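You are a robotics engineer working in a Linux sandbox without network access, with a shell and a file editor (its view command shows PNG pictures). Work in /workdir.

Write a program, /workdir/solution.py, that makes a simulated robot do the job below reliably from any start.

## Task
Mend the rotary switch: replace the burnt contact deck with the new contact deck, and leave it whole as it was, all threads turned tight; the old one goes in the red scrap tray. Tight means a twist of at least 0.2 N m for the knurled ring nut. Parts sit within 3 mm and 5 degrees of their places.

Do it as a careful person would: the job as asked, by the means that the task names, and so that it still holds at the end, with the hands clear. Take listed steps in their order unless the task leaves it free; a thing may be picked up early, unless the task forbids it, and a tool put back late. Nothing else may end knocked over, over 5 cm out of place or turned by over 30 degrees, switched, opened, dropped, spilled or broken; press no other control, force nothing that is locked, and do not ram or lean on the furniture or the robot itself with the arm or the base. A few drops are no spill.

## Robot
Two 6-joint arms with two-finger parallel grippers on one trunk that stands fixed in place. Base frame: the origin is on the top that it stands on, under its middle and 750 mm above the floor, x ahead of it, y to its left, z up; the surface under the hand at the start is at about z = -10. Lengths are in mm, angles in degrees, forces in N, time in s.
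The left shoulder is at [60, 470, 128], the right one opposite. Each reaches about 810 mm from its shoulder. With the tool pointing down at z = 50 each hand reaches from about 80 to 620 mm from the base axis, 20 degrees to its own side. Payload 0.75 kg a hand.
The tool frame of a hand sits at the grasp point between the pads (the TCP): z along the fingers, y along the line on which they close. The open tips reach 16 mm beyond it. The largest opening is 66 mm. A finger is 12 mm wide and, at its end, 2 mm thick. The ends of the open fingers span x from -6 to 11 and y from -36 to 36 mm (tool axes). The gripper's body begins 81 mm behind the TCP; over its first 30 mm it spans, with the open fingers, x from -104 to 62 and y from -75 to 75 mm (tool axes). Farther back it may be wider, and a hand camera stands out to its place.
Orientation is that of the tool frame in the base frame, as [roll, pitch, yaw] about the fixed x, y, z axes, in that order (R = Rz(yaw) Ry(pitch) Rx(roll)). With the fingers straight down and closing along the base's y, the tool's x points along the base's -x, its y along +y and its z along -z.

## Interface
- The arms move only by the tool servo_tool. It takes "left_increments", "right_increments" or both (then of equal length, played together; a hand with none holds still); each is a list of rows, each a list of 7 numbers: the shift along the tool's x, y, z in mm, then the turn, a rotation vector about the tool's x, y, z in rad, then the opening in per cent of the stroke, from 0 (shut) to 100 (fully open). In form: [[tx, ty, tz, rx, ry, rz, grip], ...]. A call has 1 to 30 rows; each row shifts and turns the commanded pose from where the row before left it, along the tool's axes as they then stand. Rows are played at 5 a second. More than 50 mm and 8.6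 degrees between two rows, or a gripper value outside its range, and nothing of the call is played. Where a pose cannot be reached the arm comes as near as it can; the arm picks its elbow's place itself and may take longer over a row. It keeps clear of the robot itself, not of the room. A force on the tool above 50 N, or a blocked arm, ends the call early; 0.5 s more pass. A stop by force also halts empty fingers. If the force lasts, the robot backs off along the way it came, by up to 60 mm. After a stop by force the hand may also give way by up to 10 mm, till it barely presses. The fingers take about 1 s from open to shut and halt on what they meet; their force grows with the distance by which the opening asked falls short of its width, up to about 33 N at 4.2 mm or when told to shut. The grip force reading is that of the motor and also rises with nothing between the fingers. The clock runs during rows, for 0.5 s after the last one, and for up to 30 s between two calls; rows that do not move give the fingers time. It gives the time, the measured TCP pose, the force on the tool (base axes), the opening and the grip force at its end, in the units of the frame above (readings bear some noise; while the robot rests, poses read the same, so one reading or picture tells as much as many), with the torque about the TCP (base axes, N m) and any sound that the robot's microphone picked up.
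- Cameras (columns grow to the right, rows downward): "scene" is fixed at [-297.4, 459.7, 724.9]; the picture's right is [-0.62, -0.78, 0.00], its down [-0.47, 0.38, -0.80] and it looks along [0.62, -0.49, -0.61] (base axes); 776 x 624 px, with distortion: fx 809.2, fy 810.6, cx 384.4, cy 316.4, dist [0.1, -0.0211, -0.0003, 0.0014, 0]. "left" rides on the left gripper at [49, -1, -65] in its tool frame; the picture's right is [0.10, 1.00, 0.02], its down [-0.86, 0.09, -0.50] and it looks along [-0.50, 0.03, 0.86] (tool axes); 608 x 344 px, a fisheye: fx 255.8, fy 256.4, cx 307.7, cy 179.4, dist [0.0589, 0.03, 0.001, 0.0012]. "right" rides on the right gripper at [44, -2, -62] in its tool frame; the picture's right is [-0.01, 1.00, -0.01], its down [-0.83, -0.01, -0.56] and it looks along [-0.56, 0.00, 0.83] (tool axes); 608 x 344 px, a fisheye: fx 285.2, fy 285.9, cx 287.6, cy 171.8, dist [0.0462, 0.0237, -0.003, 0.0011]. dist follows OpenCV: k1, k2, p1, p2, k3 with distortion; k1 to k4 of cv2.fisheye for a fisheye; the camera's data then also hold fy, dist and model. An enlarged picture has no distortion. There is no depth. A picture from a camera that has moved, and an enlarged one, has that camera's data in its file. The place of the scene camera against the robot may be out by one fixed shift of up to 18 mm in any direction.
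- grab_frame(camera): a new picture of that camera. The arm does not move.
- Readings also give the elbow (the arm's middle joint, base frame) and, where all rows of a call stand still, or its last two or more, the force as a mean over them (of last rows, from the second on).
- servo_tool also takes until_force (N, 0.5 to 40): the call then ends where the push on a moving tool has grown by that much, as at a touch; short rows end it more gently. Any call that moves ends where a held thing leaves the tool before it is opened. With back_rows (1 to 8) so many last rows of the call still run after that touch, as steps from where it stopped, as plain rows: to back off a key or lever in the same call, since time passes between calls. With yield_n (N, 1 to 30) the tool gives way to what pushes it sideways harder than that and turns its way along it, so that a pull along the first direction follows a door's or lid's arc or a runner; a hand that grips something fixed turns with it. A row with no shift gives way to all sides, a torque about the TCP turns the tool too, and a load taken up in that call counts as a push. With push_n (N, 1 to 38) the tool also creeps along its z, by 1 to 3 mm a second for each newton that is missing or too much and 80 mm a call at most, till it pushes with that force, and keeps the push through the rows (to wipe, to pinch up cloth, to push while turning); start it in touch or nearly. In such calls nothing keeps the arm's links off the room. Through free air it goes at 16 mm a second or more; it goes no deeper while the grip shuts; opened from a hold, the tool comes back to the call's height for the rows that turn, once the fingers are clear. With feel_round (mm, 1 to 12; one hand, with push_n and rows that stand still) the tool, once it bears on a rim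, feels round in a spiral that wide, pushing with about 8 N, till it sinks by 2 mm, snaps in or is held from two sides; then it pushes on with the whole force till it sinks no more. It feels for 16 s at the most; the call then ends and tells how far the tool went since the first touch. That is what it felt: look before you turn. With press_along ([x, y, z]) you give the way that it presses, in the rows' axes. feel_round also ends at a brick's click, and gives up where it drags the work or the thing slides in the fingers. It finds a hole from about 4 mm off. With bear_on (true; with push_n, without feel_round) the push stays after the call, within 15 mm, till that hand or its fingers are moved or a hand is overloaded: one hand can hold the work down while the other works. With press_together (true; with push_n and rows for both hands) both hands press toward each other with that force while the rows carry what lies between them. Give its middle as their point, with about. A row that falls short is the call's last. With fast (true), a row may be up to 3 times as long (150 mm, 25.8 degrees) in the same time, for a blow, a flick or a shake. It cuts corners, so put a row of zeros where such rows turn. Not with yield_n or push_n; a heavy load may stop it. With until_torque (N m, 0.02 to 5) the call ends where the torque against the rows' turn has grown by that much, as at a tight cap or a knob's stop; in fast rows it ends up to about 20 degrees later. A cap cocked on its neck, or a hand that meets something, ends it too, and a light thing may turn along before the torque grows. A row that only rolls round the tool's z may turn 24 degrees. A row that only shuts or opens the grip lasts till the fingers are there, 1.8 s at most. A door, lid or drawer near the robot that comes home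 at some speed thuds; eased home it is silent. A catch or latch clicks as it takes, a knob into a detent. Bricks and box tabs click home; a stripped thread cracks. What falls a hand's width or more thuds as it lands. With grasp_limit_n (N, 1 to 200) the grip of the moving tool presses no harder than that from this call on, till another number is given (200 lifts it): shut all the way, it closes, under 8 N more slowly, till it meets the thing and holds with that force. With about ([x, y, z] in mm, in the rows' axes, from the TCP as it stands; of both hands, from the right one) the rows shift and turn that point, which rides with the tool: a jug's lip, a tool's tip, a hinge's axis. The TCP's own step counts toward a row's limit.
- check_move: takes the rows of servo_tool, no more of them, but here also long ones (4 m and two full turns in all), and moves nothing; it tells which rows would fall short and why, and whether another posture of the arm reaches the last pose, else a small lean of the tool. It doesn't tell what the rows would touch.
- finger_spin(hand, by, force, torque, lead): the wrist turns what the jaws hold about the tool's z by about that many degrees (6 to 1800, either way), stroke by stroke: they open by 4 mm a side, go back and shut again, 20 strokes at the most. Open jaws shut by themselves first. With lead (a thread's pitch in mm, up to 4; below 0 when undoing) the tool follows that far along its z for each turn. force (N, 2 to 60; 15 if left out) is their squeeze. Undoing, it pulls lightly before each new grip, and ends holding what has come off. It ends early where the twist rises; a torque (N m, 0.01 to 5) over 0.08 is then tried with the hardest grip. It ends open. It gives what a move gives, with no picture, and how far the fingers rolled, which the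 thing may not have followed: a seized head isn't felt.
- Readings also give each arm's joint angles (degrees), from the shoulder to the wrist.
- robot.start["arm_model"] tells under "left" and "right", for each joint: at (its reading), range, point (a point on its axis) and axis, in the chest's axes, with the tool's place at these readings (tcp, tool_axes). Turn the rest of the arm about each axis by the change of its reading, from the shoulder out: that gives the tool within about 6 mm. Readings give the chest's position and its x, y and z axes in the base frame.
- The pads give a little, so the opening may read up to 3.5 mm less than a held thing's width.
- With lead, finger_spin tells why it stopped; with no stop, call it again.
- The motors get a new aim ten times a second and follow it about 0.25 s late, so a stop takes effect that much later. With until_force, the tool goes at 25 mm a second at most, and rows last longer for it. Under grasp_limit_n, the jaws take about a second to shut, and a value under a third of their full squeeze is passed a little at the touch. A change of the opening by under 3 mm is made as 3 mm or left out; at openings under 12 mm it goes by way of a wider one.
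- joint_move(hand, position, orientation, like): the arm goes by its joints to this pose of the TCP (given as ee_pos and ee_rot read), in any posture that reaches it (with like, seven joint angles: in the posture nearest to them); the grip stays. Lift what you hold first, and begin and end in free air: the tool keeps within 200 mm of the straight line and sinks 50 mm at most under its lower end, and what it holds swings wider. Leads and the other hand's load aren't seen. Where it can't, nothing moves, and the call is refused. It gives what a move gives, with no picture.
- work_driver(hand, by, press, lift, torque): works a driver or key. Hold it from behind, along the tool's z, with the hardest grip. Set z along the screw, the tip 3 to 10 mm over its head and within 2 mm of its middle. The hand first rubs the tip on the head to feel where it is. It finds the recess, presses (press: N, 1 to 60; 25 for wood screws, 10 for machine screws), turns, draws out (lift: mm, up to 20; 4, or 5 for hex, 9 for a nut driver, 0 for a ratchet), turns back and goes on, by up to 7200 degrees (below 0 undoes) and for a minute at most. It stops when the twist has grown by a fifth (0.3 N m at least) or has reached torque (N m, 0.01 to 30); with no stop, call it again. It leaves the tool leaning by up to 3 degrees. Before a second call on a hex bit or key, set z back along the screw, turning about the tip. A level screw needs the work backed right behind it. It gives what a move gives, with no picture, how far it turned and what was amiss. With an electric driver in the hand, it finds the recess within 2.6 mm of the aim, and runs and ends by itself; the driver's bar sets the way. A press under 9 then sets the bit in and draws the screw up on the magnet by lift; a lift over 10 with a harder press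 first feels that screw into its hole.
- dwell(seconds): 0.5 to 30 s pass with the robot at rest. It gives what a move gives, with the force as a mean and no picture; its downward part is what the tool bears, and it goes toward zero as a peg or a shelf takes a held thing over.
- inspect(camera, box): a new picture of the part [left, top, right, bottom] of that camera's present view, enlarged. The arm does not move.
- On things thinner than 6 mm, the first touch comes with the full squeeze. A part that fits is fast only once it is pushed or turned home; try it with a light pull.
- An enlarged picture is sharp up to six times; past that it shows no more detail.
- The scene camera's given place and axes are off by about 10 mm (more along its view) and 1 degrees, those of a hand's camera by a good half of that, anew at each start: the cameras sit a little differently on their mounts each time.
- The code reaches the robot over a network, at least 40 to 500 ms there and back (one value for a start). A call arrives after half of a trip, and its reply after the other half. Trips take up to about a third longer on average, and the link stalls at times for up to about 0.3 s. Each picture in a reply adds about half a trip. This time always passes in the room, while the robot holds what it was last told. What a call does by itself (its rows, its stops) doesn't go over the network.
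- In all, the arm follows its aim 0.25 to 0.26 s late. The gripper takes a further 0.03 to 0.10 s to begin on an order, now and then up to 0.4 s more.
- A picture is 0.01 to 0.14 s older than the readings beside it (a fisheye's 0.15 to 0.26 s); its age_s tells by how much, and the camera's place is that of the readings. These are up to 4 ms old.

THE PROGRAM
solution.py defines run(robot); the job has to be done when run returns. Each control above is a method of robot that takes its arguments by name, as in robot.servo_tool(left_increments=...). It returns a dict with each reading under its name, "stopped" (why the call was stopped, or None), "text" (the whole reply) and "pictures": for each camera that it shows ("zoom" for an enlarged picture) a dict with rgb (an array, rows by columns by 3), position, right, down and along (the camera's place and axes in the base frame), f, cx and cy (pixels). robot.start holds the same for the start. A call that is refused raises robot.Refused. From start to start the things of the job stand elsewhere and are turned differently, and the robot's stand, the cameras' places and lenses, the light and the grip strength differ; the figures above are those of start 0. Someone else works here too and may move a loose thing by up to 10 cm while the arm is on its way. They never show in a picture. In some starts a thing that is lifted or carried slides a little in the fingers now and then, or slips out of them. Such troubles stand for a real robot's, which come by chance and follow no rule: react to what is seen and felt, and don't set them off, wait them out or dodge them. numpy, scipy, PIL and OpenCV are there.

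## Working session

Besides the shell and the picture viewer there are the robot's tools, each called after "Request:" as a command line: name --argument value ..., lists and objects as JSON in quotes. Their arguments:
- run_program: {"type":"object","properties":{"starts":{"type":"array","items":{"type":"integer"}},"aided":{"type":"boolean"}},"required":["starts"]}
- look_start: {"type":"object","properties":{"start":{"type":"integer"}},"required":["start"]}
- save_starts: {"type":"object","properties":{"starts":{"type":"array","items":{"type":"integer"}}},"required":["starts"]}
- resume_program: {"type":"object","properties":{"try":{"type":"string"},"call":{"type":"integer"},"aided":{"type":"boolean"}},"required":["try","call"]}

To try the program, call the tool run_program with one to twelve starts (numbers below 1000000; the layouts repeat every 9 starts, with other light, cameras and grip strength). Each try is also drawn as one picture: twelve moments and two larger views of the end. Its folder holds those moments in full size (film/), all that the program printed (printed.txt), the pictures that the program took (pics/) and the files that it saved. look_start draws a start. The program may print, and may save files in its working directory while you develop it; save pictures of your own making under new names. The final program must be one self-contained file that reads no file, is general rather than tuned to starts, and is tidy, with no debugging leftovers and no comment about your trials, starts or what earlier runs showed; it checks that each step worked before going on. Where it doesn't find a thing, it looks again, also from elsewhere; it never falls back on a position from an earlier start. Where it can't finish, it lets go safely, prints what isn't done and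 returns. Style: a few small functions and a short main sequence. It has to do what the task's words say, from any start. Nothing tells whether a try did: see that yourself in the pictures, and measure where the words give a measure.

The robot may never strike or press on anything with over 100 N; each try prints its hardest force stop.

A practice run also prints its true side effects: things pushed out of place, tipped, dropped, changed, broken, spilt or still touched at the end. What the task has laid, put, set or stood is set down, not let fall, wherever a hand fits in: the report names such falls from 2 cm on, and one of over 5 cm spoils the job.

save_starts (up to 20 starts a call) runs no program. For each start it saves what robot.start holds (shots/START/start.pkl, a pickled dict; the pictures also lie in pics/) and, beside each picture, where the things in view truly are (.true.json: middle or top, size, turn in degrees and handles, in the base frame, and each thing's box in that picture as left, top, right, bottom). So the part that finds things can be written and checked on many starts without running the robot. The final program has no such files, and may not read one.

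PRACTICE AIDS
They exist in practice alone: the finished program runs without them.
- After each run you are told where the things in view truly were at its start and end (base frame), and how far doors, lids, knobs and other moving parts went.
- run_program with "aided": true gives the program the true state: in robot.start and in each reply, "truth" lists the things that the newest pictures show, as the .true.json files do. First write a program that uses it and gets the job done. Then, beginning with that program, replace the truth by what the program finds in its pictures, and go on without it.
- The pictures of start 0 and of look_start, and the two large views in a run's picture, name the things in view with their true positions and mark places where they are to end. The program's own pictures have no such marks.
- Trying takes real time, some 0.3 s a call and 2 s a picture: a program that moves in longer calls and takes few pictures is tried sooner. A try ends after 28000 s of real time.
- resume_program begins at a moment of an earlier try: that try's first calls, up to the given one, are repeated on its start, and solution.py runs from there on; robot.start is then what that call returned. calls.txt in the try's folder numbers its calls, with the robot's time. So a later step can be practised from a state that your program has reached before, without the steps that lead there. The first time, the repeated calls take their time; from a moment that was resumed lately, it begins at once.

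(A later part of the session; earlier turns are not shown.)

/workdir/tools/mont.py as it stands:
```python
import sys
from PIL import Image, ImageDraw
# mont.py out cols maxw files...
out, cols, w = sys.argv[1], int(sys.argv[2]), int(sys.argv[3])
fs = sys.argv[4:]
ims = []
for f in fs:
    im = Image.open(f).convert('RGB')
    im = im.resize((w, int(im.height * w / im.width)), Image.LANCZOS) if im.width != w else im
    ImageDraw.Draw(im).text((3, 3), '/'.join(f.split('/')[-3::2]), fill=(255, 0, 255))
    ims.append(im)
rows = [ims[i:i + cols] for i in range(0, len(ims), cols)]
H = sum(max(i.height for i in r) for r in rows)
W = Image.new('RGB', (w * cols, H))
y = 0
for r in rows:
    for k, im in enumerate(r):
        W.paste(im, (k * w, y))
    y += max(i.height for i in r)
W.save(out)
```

```bash
cd /workdir; mkdir -p src
cat > src/dev0.py <<'EOF'
import numpy as np, pickle, time
from scipy.spatial.transform import Rotation as Ro
np.set_printoptions(precision=2, suppress=True, linewidth=220)
def pose(p=(0,0,0), R=None):
    T=np.eye(4); T[:3,3]=p
    if R is not None: T[:3,:3]=R
    return T
def inv(T): return pose(-T[:3,:3].T@T[:3,3], T[:3,:3].T)
def rot(v): return Ro.from_rotvec(v).as_matrix()
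def vec6(T): return np.r_[T[:3,3], Ro.from_matrix(T[:3,:3]).as_rotvec()]
def mat6(v): return pose(v[:3], rot(v[3:6]))
def down(yaw=0, pitch=0, roll=0): return Ro.from_euler('xyz',[180+roll,pitch,180+yaw],degrees=True).as_matrix()
J=[0,1,3,4,5,6]
class Arm:
    def __init__(s, robot, side, start=None):
        s.robot, s.side = robot, side
        st = robot.start
        m = (start or st)['arm_model'][side]
        s.q0=np.radians(m['at'])[J]; s.pts=np.array(m['point'])[J]+st['chest position']; s.ax=np.array(m['axis'])[J]
        s.ax/=np.linalg.norm(s.ax,axis=1)[:,None]
        s.T0=pose(np.add(m['tcp'],st['chest position']), Ro.from_matrix(np.array(m['tool_axes']).T).as_matrix())
        s.take(st); s.cmd=s.T.copy(); s.grip=100
    def take(s,r):
        s.r=r
        s.T=pose(r[s.side+'_ee_pos'],Ro.from_euler('xyz',r[s.side+'_ee_rot'],degrees=True).as_matrix())
        s.q=np.radians(r[s.side+'_joint angles'])[J]
        s.F=np.array(r[s.side+'_force']); s.M=np.array(r[s.side+'_wrist_torque']); s.w=r[s.side+'_grip_width']
        return r
    def fk(s,q):
        T=np.eye(4)
        for p,a,d in zip(s.pts,s.ax,q-s.q0):
            R=rot(a*d); T=T@pose(p-R@p,R)
        return T@s.T0
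    def jac(s,q):
        Ti=inv(s.fk(q))
        return np.array([vec6(Ti@s.fk(q+1e-5*e))/1e-5 for e in np.eye(6)]).T
    def ik(s,T,q=None):
        q=s.q.copy() if q is None else q.copy()
        for _ in range(8): q+=np.clip(np.linalg.solve(s.jac(q),vec6(inv(s.fk(q))@T)),-.4,.4)
        return q
    def play(s,poses,grip=None,**k):
        if grip is not None: s.grip=grip
        for i in range(0,len(poses),30):
            rows=[]
            for P in poses[i:i+30]:
                rows.append([*map(float,vec6(inv(s.cmd)@P)),s.grip]); s.cmd=P
            r=s.take(s.robot.servo_tool(**{s.side+'_increments':rows},**k))
            if r['stopped']: print('STOP',r['stopped']); break
        return r
    def line(s,T,step=25,turn=7,a=None):
        a=s.cmd if a is None else a
        d=vec6(inv(a)@T); n=int(max(1,np.ceil(np.linalg.norm(d[:3])/step),np.ceil(np.degrees(np.linalg.norm(d[3:]))/turn)))
        return [a@mat6(d*(i+1)/n) for i in range(n)]
    def move(s,T,step=25,turn=7,**k): return s.play(s.line(T,step,turn),**k)
    def dither(s,amp,n=24,end=0.2,hold=1):
        T=s.cmd.copy(); Jm=s.jac(s.q)
        ps=[]
        for i,a in enumerate(np.linspace(1,end,n)): ps+=[T@mat6(Jm@(np.radians(amp)*a*(-1)**i))]*hold
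        return s.play(ps+[T,T])
    def lag(s):
        e=vec6(inv(s.cmd)@s.T)
        return np.degrees(np.linalg.solve(s.jac(s.q),e)), e*[1,1,1,57.3,57.3,57.3]
EOF
cat > solution.py <<'EOF'
import sys; sys.path.insert(0,'/workdir/src')
from dev0 import *
def run(robot):
    a=Arm(robot,'left')
    T=pose([250,100,170],down())
    a.move(T); a.play([T]*3)
    q=a.ik(T); print(np.degrees(q), np.degrees(a.q)); print(a.jac(q)*np.array([1/57.3]*3+[1]*3)[:,None])
    for sg in (1,-1,1,-1):
        a.move(a.fk(q+np.radians(2*sg)*np.array([1,1,-1,1,1,1])),step=6,turn=1); print('sweep',sg,*a.lag(),a.F)
        a.play([a.cmd]*5); print('  rest',sg,*a.lag(),a.F)
    rng=np.random.default_rng(0)
    for amp,n,end,hold in ([1.2,1.2,-1.2,1.2,1.2,1.2],28,.1,1),([1.2,1.2,-1.2,1.2,1.2,1.2],14,.1,2),([.8,1.5,-1.5,1.5,1.5,1.5],28,.1,1),([.8,1.5,1.5,1.5,1.5,1.5],28,.1,1):
        print(amp,n,end,hold)
        for k in range(5):
            a.move(pose([250,100,170]+rng.uniform(-15,15,3),down()))
            l=a.lag()[1][:3]
            a.dither(np.array(amp),n,end,hold); print('  ',l,'->',*a.lag(),a.F)
EOF
```

```text
(no output)
```

Request:
run_program --starts '[1]'

```text
start 1: the program crashed; ended at 135 s after 42 calls; force stops 0; side effects: none; picture: runs/004_start1/film.png
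truly, at the start (base frame, mm): new contact deck middle [185.0, -53.0, 2.0], turned -48.0 degrees; scale plate middle [296.0, 90.0, 61.0], turned -84.0 degrees; knurled ring nut middle [296.0, 90.0, 72.0], turned -5.0 degrees; pointer knob middle [297.0, 90.0, 90.0], turned -84.0 degrees; burnt contact deck middle [296.0, 90.0, 50.0], turned -84.0 degrees; red scrap tray top [277.0, -198.0, -2.0], turned -100.0 degrees; red scrap tray middle [277.0, -198.0, 6.0], turned -100.0 degrees; switch leaflet middle [552.0, 61.0, 122.0], turned -89.0 degrees
truly, at the end (base frame, mm): new contact deck middle [185.0, -53.0, 2.0], turned -48.0 degrees; scale plate middle [296.0, 90.0, 61.0], turned -84.0 degrees; knurled ring nut middle [296.0, 90.0, 72.0], turned -5.0 degrees; pointer knob middle [297.0, 90.0, 90.0], turned -84.0 degrees; burnt contact deck middle [296.0, 90.0, 50.0], turned -84.0 degrees; red scrap tray top [277.0, -198.0, -2.0], turned -100.0 degrees; red scrap tray middle [277.0, -198.0, 6.0], turned -100.0 degrees; switch leaflet middle [552.0, 61.0, 122.0], turned -89.0 degrees
   2.1]
   [ 0.35 -0.58 -7.12] -> [-0.07  0.13  0.2  -0.24 -0.12 -0.03] [-0.95  1.02  1.98 -0.3  -0.1  -0.  ] [-0.2 -2.3 -1.9]
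   [-1.38  3.59 -0.81] -> [-0.19 -0.08  0.23 -0.14 -0.11 -0.07] [-1.38  1.39  0.59 -0.1  -0.1  -0.1 ] [-3.9  8.5 -5.4]
[1.2, 1.2, -1.2, 1.2, 1.2, 1.2] 14 0.1 2
   [-2.73  0.2   7.44] -> [ 0.08  0.21  0.34 -0.14 -0.06  0.  ] [ 0.57  0.9   3.24 -0.5   0.1   0.1 ] [ 0.4 -1.   1. ]
   [-0.11  5.72 -2.05] -> [-0.08  0.21  0.22 -0.18 -0.07 -0.35] [-0.81  1.12  2.65 -0.4  -0.    0.3 ] [ 4.1 -6.8  2.6]
   [-2.07  0.88 10.22] -> [-0.04  0.02  0.29 -0.31  0.1   0.1 ] [-0.57  1.98  1.62 -0.5  -0.1  -0.1 ] [ 1.  -0.4  1. ]
   [ 1.46  2.39 -1.38] -> [-0.07  0.4   0.33 -0.27 -0.41 -0.04] [-1.54  0.19  4.62 -0.4  -0.1  -0.  ] [ 0.3 -2.1 -3.4]
   [ 0.33 -1.37  4.21] -> [ 0.01  0.25  0.37 -0.38 -0.14  0.16] [-0.67  1.33  3.71 -0.6  -0.1  -0.1 ] [-2.7  5.2 -5.6]
[0.8, 1.5, -1.5, 1.5, 1.5, 1.5] 28 0.1 1
   [-2.15  2.33 -7.85] -> [-0.05 -0.15  0.4  -0.23 -0.25 -0.21] [-0.55  1.33  0.95 -0.1  -0.2   0.2 ] [-1.1  3.5 -1.7]
   [-0.46 -0.76  6.01] -> [-0.12  0.51  0.7  -0.21 -0.41 -0.08] [-0.76  1.84  7.31 -0.8   0.2   0.  ] [-3.1  5.8 -6.8]
   [-3.32 -1.18 10.02] -> [-0.08  0.48  0.62 -0.25 -0.21 -0.15] [-0.62  1.82  6.62 -0.9   0.2   0.1 ] [-0.3 -0.5 -5.2]
   [-1.47  2.45 -7.14] -> [ 0.02 -0.1   0.28 -0.23 -0.19 -0.04] [-0.27  0.85  0.76 -0.1  -0.2   0.1 ] [ 0.5 -1.3  1.4]
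   [ 1.43  2.76 -0.95] -> [-0.05 -0.03  0.37 -0.14 -0.08 -0.13] [-0.17  1.56  1.75 -0.3  -0.    0.1 ] [ 1.1 -1.   1.2]
[0.8, 1.5, 1.5, 1.5, 1.5, 1.5] 28 0.1 1
Traceback (most recent call last):
  File "solution.py", line 17, in run
    a.dither(np.array(amp),n,end,hold); print('  ',l,'->',*a.lag(),a.F)
    ~~~~~~~~^^^^^^^^^^^^^^^^^^^^^^^^^^
  File "/workdir/src/dev0.py", line 59, in dither
    return s.play(ps+[T,T])
           ~~~~~~^^^^^^^^^^
  File "/workdir/src/dev0.py", line 47, in play
    r=s.take(s.robot.servo_tool(**{s.side+'_increments':rows},**k))
             ~~~~~~~~~~~~~~~~~~^^^^^^^^^^^^^^^^^^^^^^^^^^^^^^^^^^^
Refused: row 2 steps farther than a row can; nothing moved
```

```bash
cd /workdir; head -45 runs/004_start1/printed.txt
```

```text
[62.81 11.61 86.09  0.04 82.33 62.77] [62.8 11.2 85.3 -0.1 82.9 62.6]
[[ 6.46 -0.33  1.91  3.07  1.59  0.  ]
 [-3.32 -0.65  3.72 -1.58  3.1   0.  ]
 [ 0.    7.26  5.19  0.   -0.   -0.  ]
 [-0.   -0.89 -0.89  0.45 -0.89 -0.  ]
 [ 0.    0.46  0.46  0.88  0.46  0.  ]
 [ 1.   -0.   -0.   -0.13  0.   -1.  ]]
sweep 1 [-0.18 -0.79  0.57 -0.34 -0.35 -0.08] [-1.39  2.64 -2.79  0.37 -0.55 -0.05] [-5.7 13.5 -4.5]
  rest 1 [-0.21 -0.77  0.55 -0.25 -0.3  -0.12] [-1.29  2.64 -2.79  0.37 -0.45 -0.05] [-4.6 12.8 -3.6]
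sweep -1 [ 0.13  1.18 -0.43  0.33  0.32 -0.11] [ 1.26 -2.38  6.29 -0.77  0.81  0.21] [  5.6 -12.6   2.8]
  rest -1 [ 0.1   1.16 -0.46  0.32  0.37 -0.05] [ 1.05 -2.18  6.   -0.77  0.8   0.11] [  8.2 -15.4   3.8]
sweep 1 [-0.01 -0.86  1.06 -0.43 -0.8  -0.22] [-0.49  2.71 -0.75  0.36 -0.65  0.25] [-6.3 13.7 -5.7]
  rest 1 [-0.01 -0.84  1.05 -0.43 -0.81 -0.21] [-0.49  2.61 -0.65  0.36 -0.65  0.25] [-6.9 13.3 -5.5]
sweep -1 [ 0.14  1.22 -0.39  0.28  0.33  0.01] [ 1.28 -2.17  6.79 -0.87  0.8   0.11] [  8.2 -14.6   3.2]
  rest -1 [ 0.11  1.19 -0.43  0.28  0.4  -0.03] [ 1.07 -1.98  6.4  -0.87  0.8   0.11] [  7.3 -14.5   3.1]
[1.2, 1.2, -1.2, 1.2, 1.2, 1.2] 28 0.1 1
   [-0.79  3.11 -2.27] -> [ 0.11  0.36  0.06 -0.18 -0.06  0.14] [ 0.11 -0.19  2.93 -0.4  -0.   -0.  ] [ 2.4 -5.   0.2]
   [-3.8  -2.8   6.78] -> [-0.    0.67  0.34 -0.17 -0.21  0.02] [-0.5   0.3   6.48 -0.8   0.2   0.  ] [ 2.7 -6.5  0.2]
   [ 2.1   4.52 -1.09] -> [-0.09 -0.27  0.16 -0.18  0.01 -0.17] [-0.7   1.42 -1.09  0.   -0.2   0.1 ] [ 0.8 -1.   2.1]
   [ 0.35 -0.58 -7.12] -> [-0.07  0.13  0.2  -0.24 -0.12 -0.03] [-0.95  1.02  1.98 -0.3  -0.1  -0.  ] [-0.2 -2.3 -1.9]
   [-1.38  3.59 -0.81] -> [-0.19 -0.08  0.23 -0.14 -0.11 -0.07] [-1.38  1.39  0.59 -0.1  -0.1  -0.1 ] [-3.9  8.5 -5.4]
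[1.2, 1.2, -1.2, 1.2, 1.2, 1.2] 14 0.1 2
   [-2.73  0.2   7.44] -> [ 0.08  0.21  0.34 -0.14 -0.06  0.  ] [ 0.57  0.9   3.24 -0.5   0.1   0.1 ] [ 0.4 -1.   1. ]
   [-0.11  5.72 -2.05] -> [-0.08  0.21  0.22 -0.18 -0.07 -0.35] [-0.81  1.12  2.65 -0.4  -0.    0.3 ] [ 4.1 -6.8  2.6]
   [-2.07  0.88 10.22] -> [-0.04  0.02  0.29 -0.31  0.1   0.1 ] [-0.57  1.98  1.62 -0.5  -0.1  -0.1 ] [ 1.  -0.4  1. ]
   [ 1.46  2.39 -1.38] -> [-0.07  0.4   0.33 -0.27 -0.41 -0.04] [-1.54  0.19  4.62 -0.4  -0.1  -0.  ] [ 0.3 -2.1 -3.4]
   [ 0.33 -1.37  4.21] -> [ 0.01  0.25  0.37 -0.38 -0.14  0.16] [-0.67  1.33  3.71 -0.6  -0.1  -0.1 ] [-2.7  5.2 -5.6]
[0.8, 1.5, -1.5, 1.5, 1.5, 1.5] 28 0.1 1
   [-2.15  2.33 -7.85] -> [-0.05 -0.15  0.4  -0.23 -0.25 -0.21] [-0.55  1.33  0.95 -0.1  -0.2   0.2 ] [-1.1  3.5 -1.7]
   [-0.46 -0.76  6.01] -> [-0.12  0.51  0.7  -0.21 -0.41 -0.08] [-0.76  1.84  7.31 -0.8   0.2   0.  ] [-3.1  5.8 -6.8]
   [-3.32 -1.18 10.02] -> [-0.08  0.48  0.62 -0.25 -0.21 -0.15] [-0.62  1.82  6.62 -0.9   0.2   0.1 ] [-0.3 -0.5 -5.2]
   [-1.47  2.45 -7.14] -> [ 0.02 -0.1   0.28 -0.23 -0.19 -0.04] [-0.27  0.85  0.76 -0.1  -0.2   0.1 ] [ 0.5 -1.3  1.4]
   [ 1.43  2.76 -0.95] -> [-0.05 -0.03  0.37 -0.14 -0.08 -0.13] [-0.17  1.56  1.75 -0.3  -0.    0.1 ] [ 1.1 -1.   1.2]
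[0.8, 1.5, 1.5, 1.5, 1.5, 1.5] 28 0.1 1
Traceback (most recent call last):
  File "solution.py", line 17, in run
    a.dither(np.array(amp),n,end,hold); print('  ',l,'->',*a.lag(),a.F)
    ~~~~~~~~^^^^^^^^^^^^^^^^^^^^^^^^^^
  File "/workdir/src/dev0.py", line 59, in dither
    return s.play(ps+[T,T])
           ~~~~~~^^^^^^^^^^
```

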